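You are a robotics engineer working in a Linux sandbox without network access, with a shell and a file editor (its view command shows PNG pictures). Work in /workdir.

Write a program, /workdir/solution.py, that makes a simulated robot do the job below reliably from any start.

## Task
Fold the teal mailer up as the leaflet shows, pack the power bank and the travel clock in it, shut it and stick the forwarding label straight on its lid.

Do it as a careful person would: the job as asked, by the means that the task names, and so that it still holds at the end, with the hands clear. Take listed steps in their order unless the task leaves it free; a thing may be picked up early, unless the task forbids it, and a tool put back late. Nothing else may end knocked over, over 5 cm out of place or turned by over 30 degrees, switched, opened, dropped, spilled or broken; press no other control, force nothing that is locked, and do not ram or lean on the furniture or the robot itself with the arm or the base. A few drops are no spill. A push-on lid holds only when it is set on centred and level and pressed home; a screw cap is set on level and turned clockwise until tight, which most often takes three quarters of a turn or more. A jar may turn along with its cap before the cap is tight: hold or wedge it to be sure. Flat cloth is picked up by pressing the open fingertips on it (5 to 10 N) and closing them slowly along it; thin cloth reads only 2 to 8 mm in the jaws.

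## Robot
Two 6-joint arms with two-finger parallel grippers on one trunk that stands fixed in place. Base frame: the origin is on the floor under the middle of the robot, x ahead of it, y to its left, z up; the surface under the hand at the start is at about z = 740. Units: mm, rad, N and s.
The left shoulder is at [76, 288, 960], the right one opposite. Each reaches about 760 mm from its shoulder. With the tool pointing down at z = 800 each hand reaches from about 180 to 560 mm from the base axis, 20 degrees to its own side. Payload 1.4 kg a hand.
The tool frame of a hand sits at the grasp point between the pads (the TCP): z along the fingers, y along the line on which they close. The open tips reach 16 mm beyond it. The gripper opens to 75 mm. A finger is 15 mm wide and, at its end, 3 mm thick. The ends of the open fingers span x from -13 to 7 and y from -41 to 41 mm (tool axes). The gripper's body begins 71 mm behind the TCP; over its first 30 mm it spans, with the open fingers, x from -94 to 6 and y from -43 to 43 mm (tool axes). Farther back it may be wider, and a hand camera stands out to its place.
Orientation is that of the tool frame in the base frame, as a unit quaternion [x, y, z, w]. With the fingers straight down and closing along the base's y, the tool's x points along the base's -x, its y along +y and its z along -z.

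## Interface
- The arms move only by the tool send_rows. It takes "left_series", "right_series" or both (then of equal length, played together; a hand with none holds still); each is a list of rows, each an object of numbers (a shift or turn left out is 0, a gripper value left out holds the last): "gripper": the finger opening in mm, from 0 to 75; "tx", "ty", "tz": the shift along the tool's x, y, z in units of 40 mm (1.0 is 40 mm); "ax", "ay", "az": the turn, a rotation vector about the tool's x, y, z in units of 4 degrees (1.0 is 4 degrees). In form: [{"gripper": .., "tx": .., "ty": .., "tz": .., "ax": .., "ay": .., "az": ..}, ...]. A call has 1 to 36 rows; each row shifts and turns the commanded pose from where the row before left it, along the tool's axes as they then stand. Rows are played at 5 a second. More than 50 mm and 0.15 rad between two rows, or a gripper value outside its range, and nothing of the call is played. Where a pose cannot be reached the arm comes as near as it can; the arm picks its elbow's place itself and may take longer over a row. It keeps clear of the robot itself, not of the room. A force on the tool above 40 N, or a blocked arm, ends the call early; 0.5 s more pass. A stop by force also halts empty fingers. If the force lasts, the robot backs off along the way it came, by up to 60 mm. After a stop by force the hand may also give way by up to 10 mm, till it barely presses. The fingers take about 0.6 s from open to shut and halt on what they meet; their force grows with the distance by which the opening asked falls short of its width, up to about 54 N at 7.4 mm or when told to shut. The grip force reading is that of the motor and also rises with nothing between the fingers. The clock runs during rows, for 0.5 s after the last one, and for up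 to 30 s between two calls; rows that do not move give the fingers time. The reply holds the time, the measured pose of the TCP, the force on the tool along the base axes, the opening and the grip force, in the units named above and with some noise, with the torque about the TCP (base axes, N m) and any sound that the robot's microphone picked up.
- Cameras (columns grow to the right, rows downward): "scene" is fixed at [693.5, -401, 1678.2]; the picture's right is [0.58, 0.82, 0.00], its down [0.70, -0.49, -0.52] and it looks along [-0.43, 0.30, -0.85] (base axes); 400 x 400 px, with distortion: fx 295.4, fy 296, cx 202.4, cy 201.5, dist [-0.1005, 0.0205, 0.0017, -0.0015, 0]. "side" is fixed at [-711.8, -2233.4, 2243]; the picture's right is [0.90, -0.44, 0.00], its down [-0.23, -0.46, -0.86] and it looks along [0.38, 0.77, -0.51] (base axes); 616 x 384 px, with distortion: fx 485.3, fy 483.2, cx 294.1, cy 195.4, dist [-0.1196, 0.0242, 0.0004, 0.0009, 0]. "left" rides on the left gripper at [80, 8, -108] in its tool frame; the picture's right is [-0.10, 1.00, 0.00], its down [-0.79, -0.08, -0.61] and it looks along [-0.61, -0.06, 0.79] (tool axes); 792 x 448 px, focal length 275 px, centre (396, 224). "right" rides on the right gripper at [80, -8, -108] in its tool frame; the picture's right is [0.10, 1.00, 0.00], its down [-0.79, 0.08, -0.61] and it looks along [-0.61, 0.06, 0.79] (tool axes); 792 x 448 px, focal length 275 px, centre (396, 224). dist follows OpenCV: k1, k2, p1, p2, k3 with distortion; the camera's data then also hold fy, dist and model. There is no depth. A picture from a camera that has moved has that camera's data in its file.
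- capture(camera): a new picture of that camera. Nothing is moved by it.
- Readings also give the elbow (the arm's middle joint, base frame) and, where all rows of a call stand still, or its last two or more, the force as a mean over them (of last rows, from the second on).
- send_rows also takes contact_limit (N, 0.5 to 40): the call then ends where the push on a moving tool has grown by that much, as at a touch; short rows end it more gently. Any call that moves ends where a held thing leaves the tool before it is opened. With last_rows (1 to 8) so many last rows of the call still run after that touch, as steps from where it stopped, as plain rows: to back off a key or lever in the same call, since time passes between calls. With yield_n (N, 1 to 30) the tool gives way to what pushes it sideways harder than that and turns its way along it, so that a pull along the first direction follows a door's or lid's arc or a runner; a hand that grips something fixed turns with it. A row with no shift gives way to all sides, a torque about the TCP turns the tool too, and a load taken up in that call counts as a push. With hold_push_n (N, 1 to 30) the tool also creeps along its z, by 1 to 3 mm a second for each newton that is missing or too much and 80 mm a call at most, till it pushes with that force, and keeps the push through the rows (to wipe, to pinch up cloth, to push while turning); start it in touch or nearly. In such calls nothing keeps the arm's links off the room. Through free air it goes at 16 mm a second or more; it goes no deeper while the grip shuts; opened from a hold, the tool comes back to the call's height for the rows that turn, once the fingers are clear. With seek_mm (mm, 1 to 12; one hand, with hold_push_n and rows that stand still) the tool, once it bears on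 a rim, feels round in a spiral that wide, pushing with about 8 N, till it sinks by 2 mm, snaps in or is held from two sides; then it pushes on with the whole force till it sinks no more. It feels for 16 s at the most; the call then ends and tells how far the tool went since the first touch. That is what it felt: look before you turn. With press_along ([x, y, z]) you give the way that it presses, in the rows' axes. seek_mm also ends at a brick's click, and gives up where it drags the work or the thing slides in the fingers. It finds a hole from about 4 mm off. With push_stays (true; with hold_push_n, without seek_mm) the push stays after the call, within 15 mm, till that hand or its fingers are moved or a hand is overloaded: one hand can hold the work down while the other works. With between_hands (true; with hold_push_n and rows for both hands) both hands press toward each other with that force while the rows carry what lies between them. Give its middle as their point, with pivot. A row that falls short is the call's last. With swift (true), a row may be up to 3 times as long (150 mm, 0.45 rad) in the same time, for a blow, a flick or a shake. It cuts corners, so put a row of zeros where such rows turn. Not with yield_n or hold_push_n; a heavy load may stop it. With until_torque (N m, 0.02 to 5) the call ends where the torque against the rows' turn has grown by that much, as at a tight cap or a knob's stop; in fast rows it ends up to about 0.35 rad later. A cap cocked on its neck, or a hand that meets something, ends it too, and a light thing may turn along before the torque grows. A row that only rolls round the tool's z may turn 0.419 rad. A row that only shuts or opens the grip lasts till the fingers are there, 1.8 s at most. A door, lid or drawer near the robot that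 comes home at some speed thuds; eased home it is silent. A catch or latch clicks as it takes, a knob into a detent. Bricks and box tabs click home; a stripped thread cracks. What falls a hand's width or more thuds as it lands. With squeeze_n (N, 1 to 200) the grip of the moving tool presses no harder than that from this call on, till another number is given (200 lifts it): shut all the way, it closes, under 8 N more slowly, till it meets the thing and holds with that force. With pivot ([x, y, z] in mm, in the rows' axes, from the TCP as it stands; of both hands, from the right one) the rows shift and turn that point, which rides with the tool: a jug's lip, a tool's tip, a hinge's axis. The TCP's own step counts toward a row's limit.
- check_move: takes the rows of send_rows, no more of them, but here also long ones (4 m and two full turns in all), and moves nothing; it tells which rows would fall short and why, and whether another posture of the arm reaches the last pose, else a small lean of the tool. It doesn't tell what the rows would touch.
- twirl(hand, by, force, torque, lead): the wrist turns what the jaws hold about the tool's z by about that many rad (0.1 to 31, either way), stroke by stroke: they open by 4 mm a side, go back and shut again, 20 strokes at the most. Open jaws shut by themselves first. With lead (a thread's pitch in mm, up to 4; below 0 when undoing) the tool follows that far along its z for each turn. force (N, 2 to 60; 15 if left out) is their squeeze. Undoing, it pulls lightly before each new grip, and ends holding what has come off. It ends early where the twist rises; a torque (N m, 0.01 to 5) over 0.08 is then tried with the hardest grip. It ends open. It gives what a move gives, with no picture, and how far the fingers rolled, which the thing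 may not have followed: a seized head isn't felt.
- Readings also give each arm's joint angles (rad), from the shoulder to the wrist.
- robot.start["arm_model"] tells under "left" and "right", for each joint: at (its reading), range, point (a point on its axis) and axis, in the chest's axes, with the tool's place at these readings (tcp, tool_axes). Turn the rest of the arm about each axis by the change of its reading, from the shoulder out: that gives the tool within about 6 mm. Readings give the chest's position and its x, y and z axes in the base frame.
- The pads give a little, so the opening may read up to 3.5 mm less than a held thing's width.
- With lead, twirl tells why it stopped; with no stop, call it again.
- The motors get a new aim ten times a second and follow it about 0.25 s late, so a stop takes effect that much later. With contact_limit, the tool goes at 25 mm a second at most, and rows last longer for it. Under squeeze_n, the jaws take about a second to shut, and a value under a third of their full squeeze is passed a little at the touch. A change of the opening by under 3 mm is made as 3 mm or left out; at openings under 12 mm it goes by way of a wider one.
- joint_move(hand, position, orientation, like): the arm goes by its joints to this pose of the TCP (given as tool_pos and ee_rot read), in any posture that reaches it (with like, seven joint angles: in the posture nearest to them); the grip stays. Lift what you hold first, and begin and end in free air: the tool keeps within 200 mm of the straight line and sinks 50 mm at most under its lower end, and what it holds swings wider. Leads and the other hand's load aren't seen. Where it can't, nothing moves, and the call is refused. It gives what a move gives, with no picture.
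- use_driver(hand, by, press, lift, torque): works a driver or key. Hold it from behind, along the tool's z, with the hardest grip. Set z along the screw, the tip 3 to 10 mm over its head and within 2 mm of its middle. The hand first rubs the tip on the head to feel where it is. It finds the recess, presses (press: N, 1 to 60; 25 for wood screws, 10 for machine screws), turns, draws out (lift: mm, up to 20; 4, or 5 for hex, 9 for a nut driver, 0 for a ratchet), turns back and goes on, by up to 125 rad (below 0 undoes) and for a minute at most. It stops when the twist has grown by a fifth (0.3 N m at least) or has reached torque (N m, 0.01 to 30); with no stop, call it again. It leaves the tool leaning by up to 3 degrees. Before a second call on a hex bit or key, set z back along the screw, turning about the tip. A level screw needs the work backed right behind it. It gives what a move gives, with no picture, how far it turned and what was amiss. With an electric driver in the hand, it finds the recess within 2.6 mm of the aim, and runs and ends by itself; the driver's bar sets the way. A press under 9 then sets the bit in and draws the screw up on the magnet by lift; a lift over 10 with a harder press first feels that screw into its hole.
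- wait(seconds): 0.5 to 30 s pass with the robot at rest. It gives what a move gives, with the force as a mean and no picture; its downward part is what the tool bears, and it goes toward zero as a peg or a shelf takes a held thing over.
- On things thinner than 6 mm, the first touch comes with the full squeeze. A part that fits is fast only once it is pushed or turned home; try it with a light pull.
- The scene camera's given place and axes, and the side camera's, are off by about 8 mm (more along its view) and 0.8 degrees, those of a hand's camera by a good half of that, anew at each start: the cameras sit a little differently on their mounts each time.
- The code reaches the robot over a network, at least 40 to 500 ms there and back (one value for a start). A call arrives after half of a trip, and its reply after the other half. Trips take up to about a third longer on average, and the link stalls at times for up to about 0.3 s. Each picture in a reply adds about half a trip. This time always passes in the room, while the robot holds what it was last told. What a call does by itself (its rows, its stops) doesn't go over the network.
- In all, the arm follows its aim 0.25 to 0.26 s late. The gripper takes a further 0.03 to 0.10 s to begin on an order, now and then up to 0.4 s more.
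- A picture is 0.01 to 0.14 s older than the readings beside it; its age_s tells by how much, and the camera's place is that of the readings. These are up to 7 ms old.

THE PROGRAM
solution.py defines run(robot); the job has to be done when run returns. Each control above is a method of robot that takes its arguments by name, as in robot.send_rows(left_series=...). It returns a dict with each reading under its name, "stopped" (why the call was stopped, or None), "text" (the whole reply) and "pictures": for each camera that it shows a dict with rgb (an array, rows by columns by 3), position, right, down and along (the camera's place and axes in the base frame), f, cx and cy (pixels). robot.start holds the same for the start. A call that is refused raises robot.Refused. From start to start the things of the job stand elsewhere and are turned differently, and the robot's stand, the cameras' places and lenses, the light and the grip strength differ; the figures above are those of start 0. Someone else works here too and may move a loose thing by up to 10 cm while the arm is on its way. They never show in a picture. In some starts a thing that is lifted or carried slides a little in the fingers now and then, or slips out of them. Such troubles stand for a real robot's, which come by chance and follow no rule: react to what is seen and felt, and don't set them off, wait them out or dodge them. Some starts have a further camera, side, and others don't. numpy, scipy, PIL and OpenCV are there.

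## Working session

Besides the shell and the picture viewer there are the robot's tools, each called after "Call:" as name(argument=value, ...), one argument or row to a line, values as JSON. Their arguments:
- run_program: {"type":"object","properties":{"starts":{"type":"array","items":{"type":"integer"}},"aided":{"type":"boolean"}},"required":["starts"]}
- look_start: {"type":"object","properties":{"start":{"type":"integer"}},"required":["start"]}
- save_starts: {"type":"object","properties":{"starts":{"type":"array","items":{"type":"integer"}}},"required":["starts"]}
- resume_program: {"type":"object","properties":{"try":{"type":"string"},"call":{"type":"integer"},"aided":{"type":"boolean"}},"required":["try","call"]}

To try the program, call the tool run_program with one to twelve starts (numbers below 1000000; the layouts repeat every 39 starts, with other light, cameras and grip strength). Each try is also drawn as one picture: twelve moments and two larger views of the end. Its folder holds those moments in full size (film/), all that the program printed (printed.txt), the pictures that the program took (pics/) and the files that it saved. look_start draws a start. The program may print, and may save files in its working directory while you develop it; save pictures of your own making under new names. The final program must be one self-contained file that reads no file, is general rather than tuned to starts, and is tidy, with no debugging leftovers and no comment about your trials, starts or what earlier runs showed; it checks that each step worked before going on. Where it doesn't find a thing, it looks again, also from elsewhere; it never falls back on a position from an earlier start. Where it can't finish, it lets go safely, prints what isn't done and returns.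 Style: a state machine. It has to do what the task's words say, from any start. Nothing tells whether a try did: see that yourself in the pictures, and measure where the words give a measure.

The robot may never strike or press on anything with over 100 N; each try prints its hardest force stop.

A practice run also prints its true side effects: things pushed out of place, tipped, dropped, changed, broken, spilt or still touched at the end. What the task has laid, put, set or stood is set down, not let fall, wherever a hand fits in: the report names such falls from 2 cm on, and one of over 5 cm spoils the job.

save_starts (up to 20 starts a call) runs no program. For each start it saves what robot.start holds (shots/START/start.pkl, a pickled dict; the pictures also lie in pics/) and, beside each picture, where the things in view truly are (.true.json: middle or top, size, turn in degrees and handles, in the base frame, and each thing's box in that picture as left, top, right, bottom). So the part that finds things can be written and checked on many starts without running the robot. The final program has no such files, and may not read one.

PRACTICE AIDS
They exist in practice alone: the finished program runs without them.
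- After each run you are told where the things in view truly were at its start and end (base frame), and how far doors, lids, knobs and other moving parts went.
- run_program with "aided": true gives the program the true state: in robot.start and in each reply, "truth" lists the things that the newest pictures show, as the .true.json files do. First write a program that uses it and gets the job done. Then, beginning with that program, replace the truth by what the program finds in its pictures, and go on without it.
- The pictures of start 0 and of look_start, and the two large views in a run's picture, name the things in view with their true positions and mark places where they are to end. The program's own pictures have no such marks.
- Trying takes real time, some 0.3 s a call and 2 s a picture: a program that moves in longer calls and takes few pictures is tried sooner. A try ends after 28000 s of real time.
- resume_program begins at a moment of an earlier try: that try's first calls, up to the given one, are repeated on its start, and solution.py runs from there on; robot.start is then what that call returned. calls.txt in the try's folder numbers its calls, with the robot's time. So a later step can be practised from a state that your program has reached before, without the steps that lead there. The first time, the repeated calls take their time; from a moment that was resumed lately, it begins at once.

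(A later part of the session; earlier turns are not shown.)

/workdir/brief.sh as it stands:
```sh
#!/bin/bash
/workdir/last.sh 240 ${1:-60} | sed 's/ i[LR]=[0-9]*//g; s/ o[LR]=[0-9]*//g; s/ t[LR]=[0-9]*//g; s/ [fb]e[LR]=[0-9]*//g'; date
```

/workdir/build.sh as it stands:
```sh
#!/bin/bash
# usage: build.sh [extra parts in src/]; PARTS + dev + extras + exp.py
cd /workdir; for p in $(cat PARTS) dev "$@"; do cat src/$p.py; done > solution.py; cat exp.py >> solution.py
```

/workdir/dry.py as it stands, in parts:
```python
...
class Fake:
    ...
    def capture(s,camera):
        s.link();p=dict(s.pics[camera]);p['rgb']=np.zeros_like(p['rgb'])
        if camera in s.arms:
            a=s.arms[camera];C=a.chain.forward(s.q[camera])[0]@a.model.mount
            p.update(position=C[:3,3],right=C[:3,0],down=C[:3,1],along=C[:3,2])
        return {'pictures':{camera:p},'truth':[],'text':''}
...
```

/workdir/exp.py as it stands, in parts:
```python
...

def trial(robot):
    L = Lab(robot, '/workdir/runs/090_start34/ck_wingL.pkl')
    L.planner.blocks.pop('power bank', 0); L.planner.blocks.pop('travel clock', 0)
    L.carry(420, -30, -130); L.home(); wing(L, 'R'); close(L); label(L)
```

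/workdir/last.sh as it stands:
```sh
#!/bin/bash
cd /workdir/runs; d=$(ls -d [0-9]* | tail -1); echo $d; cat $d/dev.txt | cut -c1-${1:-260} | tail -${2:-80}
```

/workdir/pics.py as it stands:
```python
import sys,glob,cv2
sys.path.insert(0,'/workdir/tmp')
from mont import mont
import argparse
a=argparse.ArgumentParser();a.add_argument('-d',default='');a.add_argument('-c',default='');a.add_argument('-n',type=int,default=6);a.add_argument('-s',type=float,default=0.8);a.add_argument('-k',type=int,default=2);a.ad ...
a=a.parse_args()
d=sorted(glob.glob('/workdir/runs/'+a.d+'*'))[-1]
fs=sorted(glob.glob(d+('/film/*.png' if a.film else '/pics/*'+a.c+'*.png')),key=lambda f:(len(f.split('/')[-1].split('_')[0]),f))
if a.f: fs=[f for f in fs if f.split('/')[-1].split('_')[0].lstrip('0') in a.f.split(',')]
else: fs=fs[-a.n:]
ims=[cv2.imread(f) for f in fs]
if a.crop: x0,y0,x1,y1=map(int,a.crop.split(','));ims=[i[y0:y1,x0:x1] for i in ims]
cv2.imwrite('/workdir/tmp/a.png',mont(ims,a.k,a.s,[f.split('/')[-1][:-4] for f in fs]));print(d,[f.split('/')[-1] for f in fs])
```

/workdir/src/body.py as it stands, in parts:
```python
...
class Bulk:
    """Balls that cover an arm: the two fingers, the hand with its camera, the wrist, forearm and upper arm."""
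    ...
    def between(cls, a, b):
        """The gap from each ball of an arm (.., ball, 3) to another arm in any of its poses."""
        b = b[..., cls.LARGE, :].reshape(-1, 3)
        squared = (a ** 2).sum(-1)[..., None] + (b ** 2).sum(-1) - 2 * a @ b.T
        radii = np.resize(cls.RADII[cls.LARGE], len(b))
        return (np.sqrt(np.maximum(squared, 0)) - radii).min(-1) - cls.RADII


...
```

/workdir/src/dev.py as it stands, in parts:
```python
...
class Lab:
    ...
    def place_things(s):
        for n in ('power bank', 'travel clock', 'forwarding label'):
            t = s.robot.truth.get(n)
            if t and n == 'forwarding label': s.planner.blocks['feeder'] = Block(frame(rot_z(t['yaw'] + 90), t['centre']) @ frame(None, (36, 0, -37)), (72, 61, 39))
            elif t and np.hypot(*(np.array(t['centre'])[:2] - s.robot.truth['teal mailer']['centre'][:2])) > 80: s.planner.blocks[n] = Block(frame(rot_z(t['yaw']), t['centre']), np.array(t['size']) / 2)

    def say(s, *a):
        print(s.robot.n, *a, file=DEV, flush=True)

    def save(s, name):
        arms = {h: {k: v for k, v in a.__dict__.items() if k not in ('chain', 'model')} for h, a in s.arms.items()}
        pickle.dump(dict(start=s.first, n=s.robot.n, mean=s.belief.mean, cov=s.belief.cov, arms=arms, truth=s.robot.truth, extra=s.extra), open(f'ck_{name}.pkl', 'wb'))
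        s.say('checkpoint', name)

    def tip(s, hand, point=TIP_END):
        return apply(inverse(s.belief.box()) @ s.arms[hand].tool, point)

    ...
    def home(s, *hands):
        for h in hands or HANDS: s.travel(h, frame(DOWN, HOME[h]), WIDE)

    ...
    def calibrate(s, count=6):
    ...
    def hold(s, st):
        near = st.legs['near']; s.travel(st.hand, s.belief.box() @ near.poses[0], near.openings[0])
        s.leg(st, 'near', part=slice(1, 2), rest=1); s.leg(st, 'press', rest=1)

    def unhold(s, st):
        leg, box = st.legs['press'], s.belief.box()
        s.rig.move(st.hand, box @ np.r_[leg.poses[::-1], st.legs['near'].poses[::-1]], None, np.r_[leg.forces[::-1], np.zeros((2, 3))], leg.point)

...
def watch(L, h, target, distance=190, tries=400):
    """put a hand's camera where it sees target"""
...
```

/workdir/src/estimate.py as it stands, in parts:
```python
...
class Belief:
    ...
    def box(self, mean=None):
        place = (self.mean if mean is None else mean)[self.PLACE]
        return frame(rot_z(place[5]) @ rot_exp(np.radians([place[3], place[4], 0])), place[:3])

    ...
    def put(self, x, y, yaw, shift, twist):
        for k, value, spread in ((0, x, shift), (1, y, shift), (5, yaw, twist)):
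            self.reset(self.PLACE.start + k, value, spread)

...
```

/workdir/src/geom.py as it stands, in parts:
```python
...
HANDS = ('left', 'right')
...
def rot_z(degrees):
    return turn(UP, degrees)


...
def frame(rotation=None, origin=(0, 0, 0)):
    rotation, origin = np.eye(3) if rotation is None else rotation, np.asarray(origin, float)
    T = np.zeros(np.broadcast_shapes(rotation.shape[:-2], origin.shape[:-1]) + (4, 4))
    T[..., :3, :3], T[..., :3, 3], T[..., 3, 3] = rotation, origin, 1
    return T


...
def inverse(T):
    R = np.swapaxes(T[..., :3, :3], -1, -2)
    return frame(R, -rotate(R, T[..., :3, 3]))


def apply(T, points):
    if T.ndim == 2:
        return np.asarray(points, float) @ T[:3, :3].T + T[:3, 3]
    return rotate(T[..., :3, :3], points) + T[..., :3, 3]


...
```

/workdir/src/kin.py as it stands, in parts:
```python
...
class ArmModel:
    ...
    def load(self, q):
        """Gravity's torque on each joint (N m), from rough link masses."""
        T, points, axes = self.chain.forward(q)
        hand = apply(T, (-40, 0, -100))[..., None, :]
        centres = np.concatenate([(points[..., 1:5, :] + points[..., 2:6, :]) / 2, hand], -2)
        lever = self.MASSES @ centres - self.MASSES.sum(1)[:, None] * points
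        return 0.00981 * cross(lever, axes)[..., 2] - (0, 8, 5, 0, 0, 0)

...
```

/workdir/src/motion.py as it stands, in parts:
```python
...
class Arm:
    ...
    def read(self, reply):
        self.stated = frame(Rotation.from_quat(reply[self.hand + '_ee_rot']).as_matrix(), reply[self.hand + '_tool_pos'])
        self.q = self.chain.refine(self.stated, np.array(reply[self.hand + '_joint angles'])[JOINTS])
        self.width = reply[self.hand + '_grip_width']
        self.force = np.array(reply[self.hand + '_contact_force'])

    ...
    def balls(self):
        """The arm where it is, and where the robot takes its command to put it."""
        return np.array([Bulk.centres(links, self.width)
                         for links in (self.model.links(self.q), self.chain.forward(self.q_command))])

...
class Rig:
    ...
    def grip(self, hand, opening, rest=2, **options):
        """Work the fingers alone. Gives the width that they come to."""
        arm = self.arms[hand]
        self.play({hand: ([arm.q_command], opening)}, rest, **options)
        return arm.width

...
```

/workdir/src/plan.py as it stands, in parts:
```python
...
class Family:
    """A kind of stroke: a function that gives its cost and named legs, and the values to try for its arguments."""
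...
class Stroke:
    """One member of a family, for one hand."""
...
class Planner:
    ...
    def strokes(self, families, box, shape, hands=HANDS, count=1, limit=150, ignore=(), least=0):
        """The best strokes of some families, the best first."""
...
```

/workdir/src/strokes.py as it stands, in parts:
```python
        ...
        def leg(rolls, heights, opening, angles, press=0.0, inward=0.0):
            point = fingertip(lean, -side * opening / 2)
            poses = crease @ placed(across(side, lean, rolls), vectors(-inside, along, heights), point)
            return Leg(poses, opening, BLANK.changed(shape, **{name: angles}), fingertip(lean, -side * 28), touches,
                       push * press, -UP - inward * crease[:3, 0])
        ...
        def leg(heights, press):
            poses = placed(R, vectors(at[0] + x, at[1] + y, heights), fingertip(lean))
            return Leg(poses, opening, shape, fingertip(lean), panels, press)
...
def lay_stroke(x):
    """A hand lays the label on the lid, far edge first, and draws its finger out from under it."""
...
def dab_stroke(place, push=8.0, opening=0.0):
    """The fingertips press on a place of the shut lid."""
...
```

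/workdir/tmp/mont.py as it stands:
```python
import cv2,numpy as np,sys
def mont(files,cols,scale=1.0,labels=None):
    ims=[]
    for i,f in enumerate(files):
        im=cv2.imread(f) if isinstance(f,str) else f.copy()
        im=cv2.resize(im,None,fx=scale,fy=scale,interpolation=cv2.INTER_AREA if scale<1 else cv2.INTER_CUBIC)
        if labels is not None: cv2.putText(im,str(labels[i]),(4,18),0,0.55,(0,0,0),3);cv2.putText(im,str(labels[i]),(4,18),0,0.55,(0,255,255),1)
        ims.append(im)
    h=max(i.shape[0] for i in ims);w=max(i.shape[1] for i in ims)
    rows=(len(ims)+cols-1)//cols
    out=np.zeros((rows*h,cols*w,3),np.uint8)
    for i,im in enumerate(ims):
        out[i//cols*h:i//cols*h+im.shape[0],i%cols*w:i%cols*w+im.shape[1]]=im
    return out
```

View /workdir/tmp/a.png

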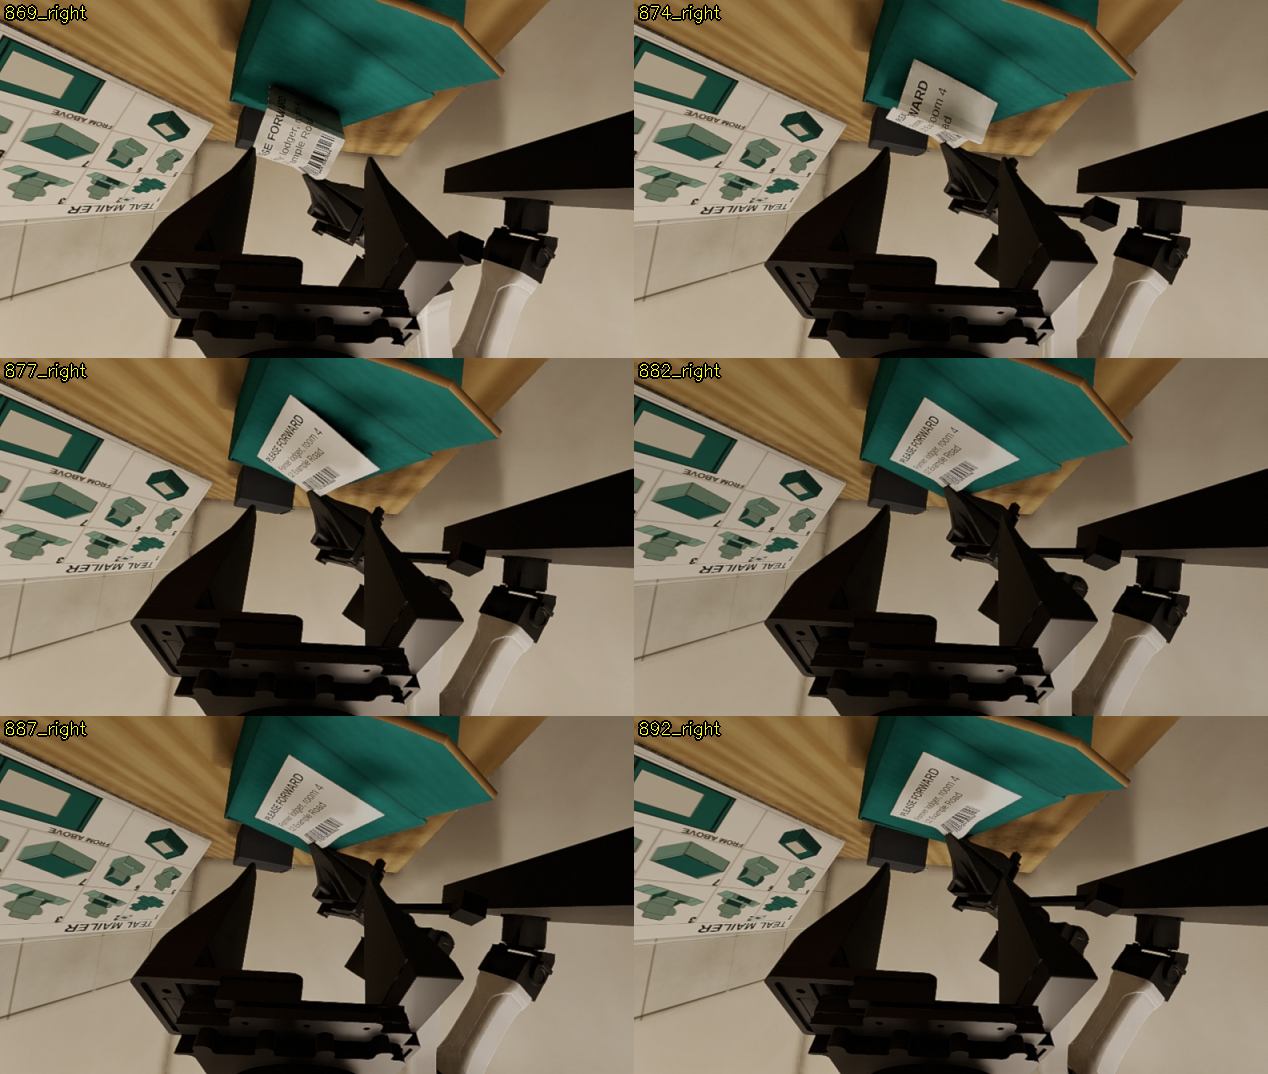

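```bash
cd /workdir; ls runs/091_start34/pics/*.png | sed 's/.*\///' | sort -n | awk -F_ '$1>735 && $1<785' | tr '\n' ' '; python3 pics.py -f 747,752,755,759,761,764 -s 0.9;  grep -h -e pair -e over -e shut runs/076*/dev.txt | cut -c1-200 | head -12
```

```text
742_left.png 745_scene.png 747_right.png 752_right.png 755_right.png 759_right.png 761_right.png 764_right.png 768_right.png 772_right.png 774_right.png 776_right.png 778_right.png 783_scene.png 784_left.png /workdir/runs/091_start34 ['747_right.png', '752_right.png', '755_right.png', '759_right.png', '761_right.png', '764_right.png']
574 pair right {'side': -1, 'lean': -20, 'along': 176, 'first': -20, 'last': 0} 11 hold {'side': 1, 'lean': 30, 'along': 25} 16 score 10 0.7s
594 over tip [-11.3 175.4  15.3] r 19 a 126 w 60.6 F [-0.5 -2.8 -4.8] | [424.0, 2.0, 743.0] -112.0 1 f=90 feL=90 iL=97 iR=86 oL=90 oR=90 tL=83 tR=93 wingR=100
596 over tip [-30.3 173.8  15.6] r 34 a 153 w 28.2 F [4.3 1.5 2.5] | [424.0, 2.0, 743.0] -111.0 1 f=90 feL=90 iL=97 iR=86 oL=90 oR=90 tL=83 tR=93 wingR=138
598 shut tip [-36.6 173.4   4.7] r 37 a 173 w 7.2 F [3.  1.9 4.4] | [425.0, 2.0, 743.0] -111.0 1 b=90 f=90 feL=90 iL=97 iR=86 oL=90 oR=90 tL=83 tR=93 wingR=168
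627 pair left {'side': 1, 'lean': -20, 'along': -176, 'first': -20, 'last': 0} 10 hold {'side': 1, 'lean': 15, 'along': 20} 10 score 9 0.9s
646 over tip [ -12.9 -175.1   15.8] r 20 a 129 w 60.6 F [-0.8  2.3 -4. ] | [424.0, 3.0, 741.0] -70.0 0 beL=90 f=91 iL=96 iR=86 oL=90 oR=90 tL=84 tR=93 wingL=20
648 over tip [ -29.  -174.9   11.1] r 31 a 159 w 27.5 F [ 5.5 -3.4  1.2] | [425.0, 2.0, 741.0] -70.0 0 beL=90 f=91 iL=96 iR=86 oL=90 oR=90 tL=84 tR=93 wingL=28
651 shut tip [ -32.2 -175.    -3.1] r 32 a -175 w 8.5 F [ 5.4 -3.2  1.8] | [429.0, -2.0, 741.0] -72.0 0 beL=90 f=91 iL=96 iR=86 oL=90 oR=90 tL=84 tR=93 wingL=15
```

View /workdir/tmp/a.png

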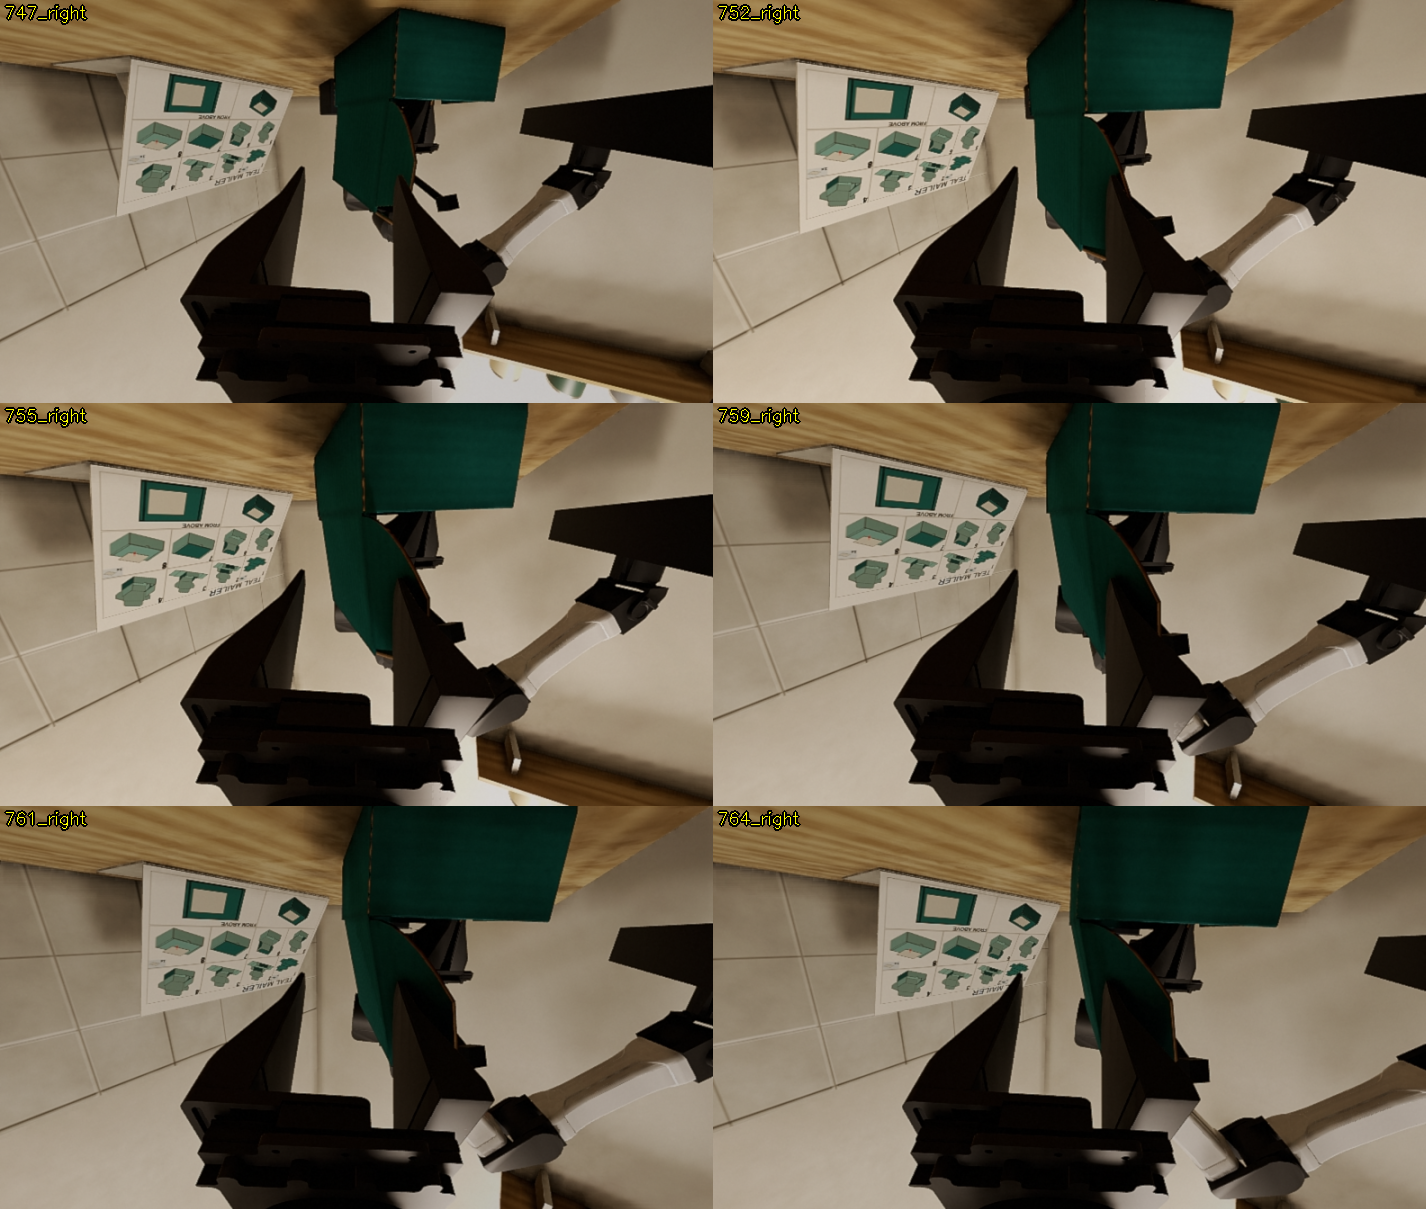

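```bash
cd /workdir; python3 - <<'E'
e=open('exp.py').read()
a=e.index("def trial")
e=e[:a]+'''def trial(robot):
    L = Lab(robot, '/workdir/runs/091_start34/ck_laid.pkl'); h = 'left'; arm = L.arms[h]
    L.planner.blocks.pop('power bank', 0); L.planner.blocks.pop('travel clock', 0)
    def see(tag, *cams):
        for cam in cams: L.robot.capture(camera=cam)
        l = L.robot.now.get('forwarding label', {}); m = L.robot.truth['teal mailer']
        L.say(tag, 'tip', L.tip(h), arm.width, arm.force, 'label', apply(inverse(frame(rot_z(m['yaw']), m['centre'])), l.get('centre', (0, 0, 0))), l.get('yaw', 0) - m['yaw'], l.get('tilt'), l.get('foot_top_z'), 'box', m['centre'], m['yaw'], L.arms['right'].force)
    lay = Stroke(Family(lay_stroke(12), **{k: list(v) for k, v in L.extra['lay'].items()}), 0, h, L.belief.shape)
    def dab(x, y, opening=0, keep=False):
        found = L.planner.strokes([Family(dab_stroke((x, y), 8, opening), facing=range(0, 360, 30) if not opening else (0, 180), lean=(0, 15, 30, 45))], L.belief.box(), L.belief.shape, ['right'], count=30)
        st = max(found, key=lambda s: min(s.score, Bulk.between(s.balls[0], arm.balls[0]).min() - 14)); L.say(st.values, st.score, Bulk.between(st.balls[0], arm.balls[0]).min())
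        L.hold(st); see('dab', 'right')
        if not keep: L.unhold(st); see('dabbed', 'right')
        return st
    st = dab(10, 8, keep=True)
    L.rig.grip(h, 10, rest=2); see('open', 'right')
    for i in range(4): L.leg(lay, 'out', part=slice(i, i + 1), step=4, rest=1); see('out', 'right')
    L.unhold(st); L.home(h); see('free', 'right'); L.save('out')
    dab(-30, -22); dab(50, -22); dab(50, 28); dab(-30, 28)
    L.home('right'); watch(L, 'right', L.belief.box()[:3, 3] + (0, 0, 64), 130); see('end', 'right'); L.say(L.robot.now.get('forwarding label'))
'''
open('exp.py','w').write(e)
E
./build.sh; python3 dry.py 34
```

```text
dry done, clock 72
```

Call:
resume_program(
  try="091_start34",
  call=830,
  aided=true,
)

```text
start 34: the program ran to its end; ended at 1665 s after 44 calls; force stops 0; side effects: none; picture: runs/092_start34/film.png
truly, at the start (base frame, mm): teal mailer middle [417.0, -26.0, 741.0], turned -120.0 degrees; power bank middle [588.0, -297.0, 748.0], turned -177.0 degrees; teal mailer inside top [420.0, -28.0, 743.0], turned -120.0 degrees; travel clock middle [507.0, -442.0, 749.0], turned -10.0 degrees; forwarding label middle [557.0, 295.0, 815.0], turned -127.0 degrees; teal mailer right inner wall middle [323.0, -190.0, 741.0], turned to 0.0 degrees (shut 90.0, open 0.0); teal mailer right wall top middle [340.0, -161.0, 741.0], turned to -0.0 degrees (shut 90.0, open 0.0); teal mailer right outer wall middle [357.0, -130.0, 741.0], turned to -0.0 degrees (shut 90.0, open 0.0); teal mailer right front ear middle [287.0, -78.0, 741.0], turned to -0.0 degrees (shut 90.0, open 0.0); teal mailer front wall middle [341.0, 17.0, 741.0], turned to 0.0 degrees (shut 90.0, open 0.0); teal mailer right back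 ear middle [437.0, -165.0, 741.0], turned to -0.0 degrees (shut 90.0, open 0.0); teal mailer left front ear middle [396.0, 112.0, 741.0], turned to -0.0 degrees (shut 90.0, open 0.0); teal mailer left outer wall middle [477.0, 78.0, 741.0], turned to -0.0 degrees (shut 90.0, open 0.0); teal mailer back wall middle [493.0, -70.0, 741.0], turned to -0.0 degrees (shut 90.0, open 0.0); teal mailer right lid wing middle [519.0, -200.0, 741.0], turned to 0.0 degrees (shut 90.0, open 0.0); teal mailer left wall top middle [494.0, 108.0, 741.0], turned to -0.0 degrees (shut 90.0, open 0.0)
truly, at the end (base frame, mm): teal mailer middle [422.0, -14.0, 741.0], turned -129.0 degrees; power bank middle [446.0, 13.0, 751.0], turned 51.0 degrees; teal mailer inside top [425.0, -16.0, 743.0], turned -129.0 degrees; travel clock middle [409.0, -41.0, 752.0], turned 51.0 degrees; forwarding label middle [417.0, -23.0, 811.0], turned -126.0 degrees; teal mailer lid middle [423.0, -15.0, 809.0], turned to 84.9 degrees (shut 90.0, open 0.0); teal mailer tuck flap middle [381.0, 20.0, 785.0], turned to 94.2 degrees (shut 90.0, open 0.0); teal mailer front wall middle [378.0, 22.0, 773.0], turned to 89.5 degrees (shut 90.0, open 0.0); teal mailer left wall top middle [476.0, 52.0, 805.0], turned to 81.6 degrees (shut 90.0, open 0.0); teal mailer right wall top middle [368.0, -80.0, 804.0], turned to 94.8 degrees (shut 90.0, open 0.0); teal mailer left lid wing middle [470.0, 46.0, 786.0], turned to 90.4 degrees (shut 90.0, open 0.0); teal mailer back wall middle [466.0, -49.0, 773.0], turned to 90.4 degrees (shut 90.0, open 0.0); teal mailer right lid wing middle [361.0, -91.0, 818.0], turned to -22.9 degrees (shut 90.0, open 0.0); teal mailer left inner wall middle [474.0, 49.0, 775.0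], turned to 97.6 degrees (shut 90.0, open 0.0); teal mailer right inner wall middle [371.0, -77.0, 773.0], turned to 84.5 degrees (shut 90.0, open 0.0); teal mailer left outer wall middle [478.0, 55.0, 773.0], turned to 89.6 degrees (shut 90.0, open 0.0)
truly, parts that move: teal mailer right inner wall turns from 90 (shut) to 0 (open) degrees: 0 at the start, 0 to 86.1 on the way, 84.5 at the end; teal mailer right wall top turns from 90 (shut) to 0 (open) degrees: -0 at the start, -0 to 94.8 on the way, 94.8 at the end; teal mailer right outer wall turns from 90 (shut) to 0 (open) degrees: -0 at the start, -0 to 89.6 on the way, 89.5 at the end; teal mailer right front ear turns from 90 (shut) to 0 (open) degrees: -0 at the start, -0 to 89.5 on the way, 89.5 at the end; teal mailer front wall turns from 90 (shut) to 0 (open) degrees: 0 at the start, 0 to 91.2 on the way, 89.5 at the end; teal mailer right back ear turns from 90 (shut) to 0 (open) degrees: -0 at the start, -0 to -0 on the way, -0 at the end; teal mailer left front ear turns from 90 (shut) to 0 (open) degrees: -0 at the start, -0 to 89.5 on the way, 89.5 at the end; teal mailer left outer wall turns from 90 (shut) to 0 (open) degrees: -0 at the start, -0 to 89.6 on the way, 89.6 at the end
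```

```bash
cd /workdir; ./brief.sh 56; python3 pics.py -c right -n 16 -s 0.55 -k 4 --crop 100,0,700,330
```

```text
092_start34
830 {'facing': array([210.]), 'lean': array([15.])} 11.427448898140106 30.39028570195316
834 dab tip [-31.  -17.   66.3] 0.0 [ 0.9 -1.3  2.8] label [10.9  2.4 70. ] 3.0 0 [806.0, 817.0] box [422.0, -14.0, 741.0] -129.0 [-0.5  0.2  6. ]
836 open tip [-31.1 -16.2  67.5] 9.8 [-1.   3.   5.2] label [10.1  1.8 69. ] 3.0 0 [806.0, 814.0] box [422.0, -14.0, 741.0] -129.0 [-1.3 -1.3 12. ]
838 out tip [-31.1 -20.2  69.2] 9.9 [ 1.9 -0.2 -3.9] label [10.1  1.8 68. ] 3.0 0 [806.0, 812.0] box [422.0, -14.0, 741.0] -129.0 [-0.8 -2.  16.8]
840 out tip [-29.8 -37.7  69.3] 9.9 [ 0.8 -2.8 -4. ] label [10.1  1.8 66. ] 3.0 0 [806.0, 808.0] box [422.0, -14.0, 741.0] -129.0 [0.  0.4 8.3]
842 out tip [-28.3 -65.4  71.9] 9.9 [ 1.  -2.4 -4.1] label [10.1  1.8 66. ] 3.0 0 [806.0, 808.0] box [422.0, -14.0, 741.0] -129.0 [-1.4 -1.1 13.2]
844 out tip [-29.8 -77.  110.4] 9.9 [ 2.5 -2.2 -3.7] label [10.1  1.8 66. ] 3.0 0 [806.0, 808.0] box [422.0, -14.0, 741.0] -129.0 [-1.3  0.3  4.8]
847 free tip [-152.1 -356.6  201.1] 74.6 [ 0.2 -1.6 -1.7] label [10.1  1.8 71. ] 3.0 5 [808.0, 816.0] box [422.0, -14.0, 741.0] -129.0 [ 0.   1.  -2.2]
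847 checkpoint out
847 {'facing': array([210.]), 'lean': array([15.])} 10.842093326842097 211.3746006938934
851 dab tip [-152.6 -356.6  201.6] 74.6 [ 1.6 -0.4 -0.8] label [10.1  1.8 66. ] 3.0 0 [806.0, 807.0] box [422.0, -14.0, 741.0] -129.0 [-0.9 -1.6 12.1]
853 dabbed tip [-152.9 -356.5  202.1] 74.6 [ 0.8 -1.3 -1.1] label [10.1  1.8 70. ] 3.0 5 [807.0, 814.0] box [422.0, -14.0, 741.0] -129.0 [ 1.8  0.2 -3.7]
853 {'facing': array([180.]), 'lean': array([15.])} 12.143927718131827 220.89417420345427
857 dab tip [-153.3 -356.5  202.5] 74.6 [ 1.  -1.2 -2.5] label [10.1  1.8 66. ] 3.0 0 [806.0, 807.0] box [422.0, -14.0, 741.0] -129.0 [-1.2 -0.7 13.2]
859 dabbed tip [-153.3 -356.6  202.6] 74.6 [ 1.2 -1.4 -1.5] label [10.1  1.8 70. ] 3.0 5 [807.0, 814.0] box [422.0, -14.0, 741.0] -129.0 [ 0.8  1.4 -3.2]
859 {'facing': array([180.]), 'lean': array([15.])} 11.956575288766054 253.58787129768615
863 dab tip [-153.7 -356.6  203. ] 74.6 [ 0.6  0.2 -1.7] label [10.1  1.8 66. ] 3.0 0 [806.0, 807.0] box [422.0, -14.0, 741.0] -129.0 [0.9 0.9 7.7]
865 dabbed tip [-153.8 -356.6  203.1] 74.6 [ 0.8 -0.6 -1.5] label [10.1  1.8 71. ] 3.0 6 [808.0, 816.0] box [422.0, -14.0, 741.0] -129.0 [ 0.1  0.2 -2.5]
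865 {'facing': array([240.]), 'lean': array([15.])} 10.63026259547231 264.6390584050428
869 dab tip [-154.2 -356.4  203.4] 74.6 [ 1.4 -0.5 -0.7] label [10.1  1.8 65. ] 3.0 0 [806.0, 807.0] box [422.0, -14.0, 741.0] -129.0 [-3.4 -2.1  9. ]
871 dabbed tip [-154.3 -356.4  203.5] 74.6 [ 1.4 -1.3 -0.5] label [10.1  1.8 70. ] 3.0 5 [807.0, 814.0] box [422.0, -14.0, 741.0] -129.0 [-0.5  0.3 -2.5]
874 end tip [-154.7 -356.3  204.2] 74.6 [ 0.2  0.2 -0.9] label [10.1  1.8 70. ] 3.0 5 [807.0, 814.0] box [422.0, -14.0, 741.0] -129.0 [-4.5 -6.4  0.9]
874 {'name': 'forwarding label', 'centre': [417.0, -23.0, 811.0], 'size': [100.0, 70.0, 0.0], 'yaw': -126.0, 'tilt': 5, 'foot_top_z': [807.0, 814.0]}
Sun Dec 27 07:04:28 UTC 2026
/workdir/runs/092_start34 ['901_right.png', '903_right.png', '905_right.png', '907_right.png', '909_right.png', '911_right.png', '914_right.png', '918_right.png', '920_right.png', '924_right.png', '926_right.png', '930_right.png', '932_right.png', '937_right.png', '939_right.png', '942_right.png']
```

View /workdir/tmp/a.png

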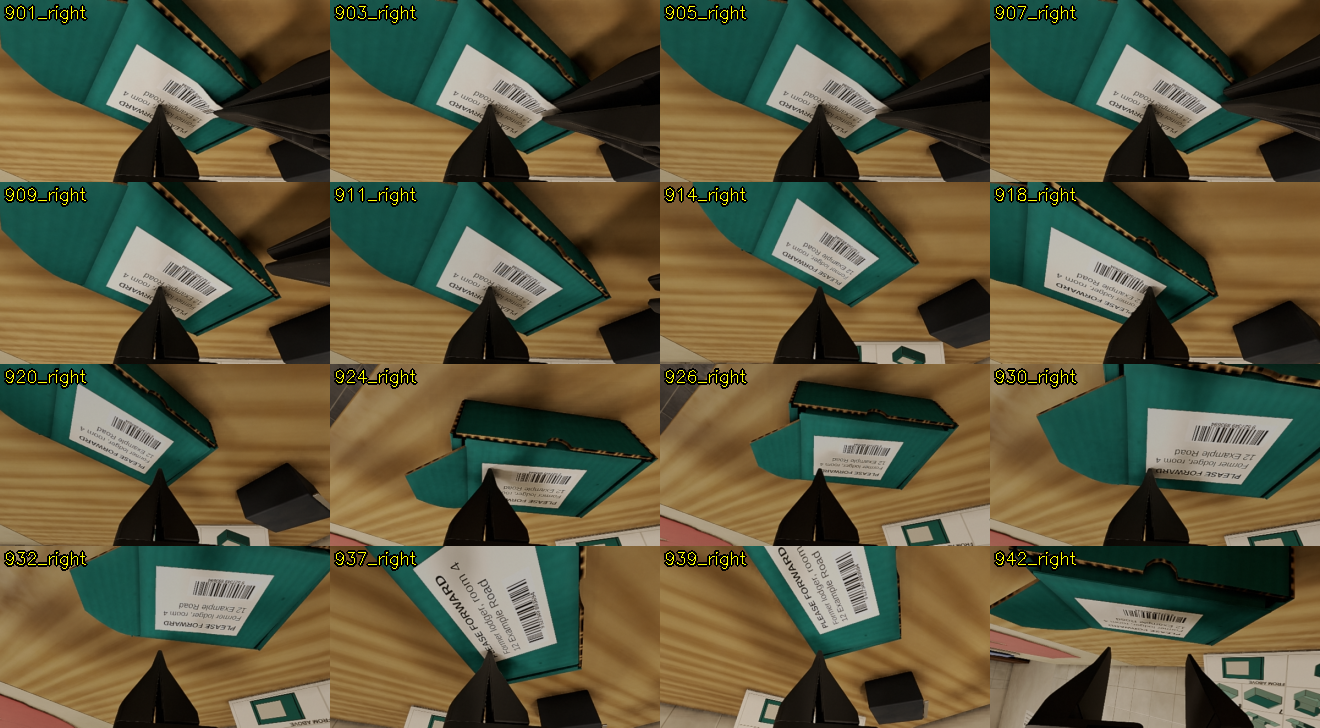

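```bash
cd /workdir; cp exp.py old/exp_092.py; python3 - <<'E'
e=open('exp.py').read()
a=e.index("def trial")
e=e[:a]+'''def trial(robot):
    L = Lab(robot); L.say('t0', time.time())
    m = L.robot.truth['teal mailer']; L.belief.put(m['centre'][0], m['centre'][1], m['yaw'], 15, 3)
    L.home(); L.robot.capture(camera='scene')
    for h in HANDS: L.robot.capture(camera=h)
    L.place_things(); L.calibrate(5)
    for h, n in (('right', 'power bank'), ('right', 'travel clock'), ('left', 'forwarding label')):
        try: watch(L, h, np.array(L.robot.truth[n]['centre']), 200); L.robot.capture(camera=h)
        except Exception as e: L.say(n, repr(e))
    L.home(); L.save('cal'); L.say('t1', time.time())
'''
open('exp.py','w').write(e)
E
./build.sh; python3 dry.py 34; python3 - <<'E'
import json,collections
c=collections.Counter()
for n in range(39):
    for cam in ('scene','left','right'):
        for t in json.load(open(f'/workdir/shots/{n}/pics/000_{cam}.true.json'))['things']:
            if 'mailer ' not in t['name']: c[t['name'],tuple(t.get('size',()))]+=1
print(c)
E
```

```text
  File "/workdir/solution.py", line 1710, in run
  File "/workdir/solution.py", line 1887, in trial
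  File "/workdir/solution.py", line 1572, in calibrate
  File "/workdir/solution.py", line 577, in see_fingertips
AttributeError: 'NoneType' object has no attribute 'ravel'
dry done, clock 43
Counter({('teal mailer', (176.0, 113.0, 3.0)): 117, ('power bank', (46.0, 88.0, 17.0)): 117, ('travel clock', (54.0, 72.0, 18.0)): 117, ('forwarding label', (100.0, 70.0, 0.0)): 117, ('label feeder', (120.0, 118.0, 75.0)): 18})
```

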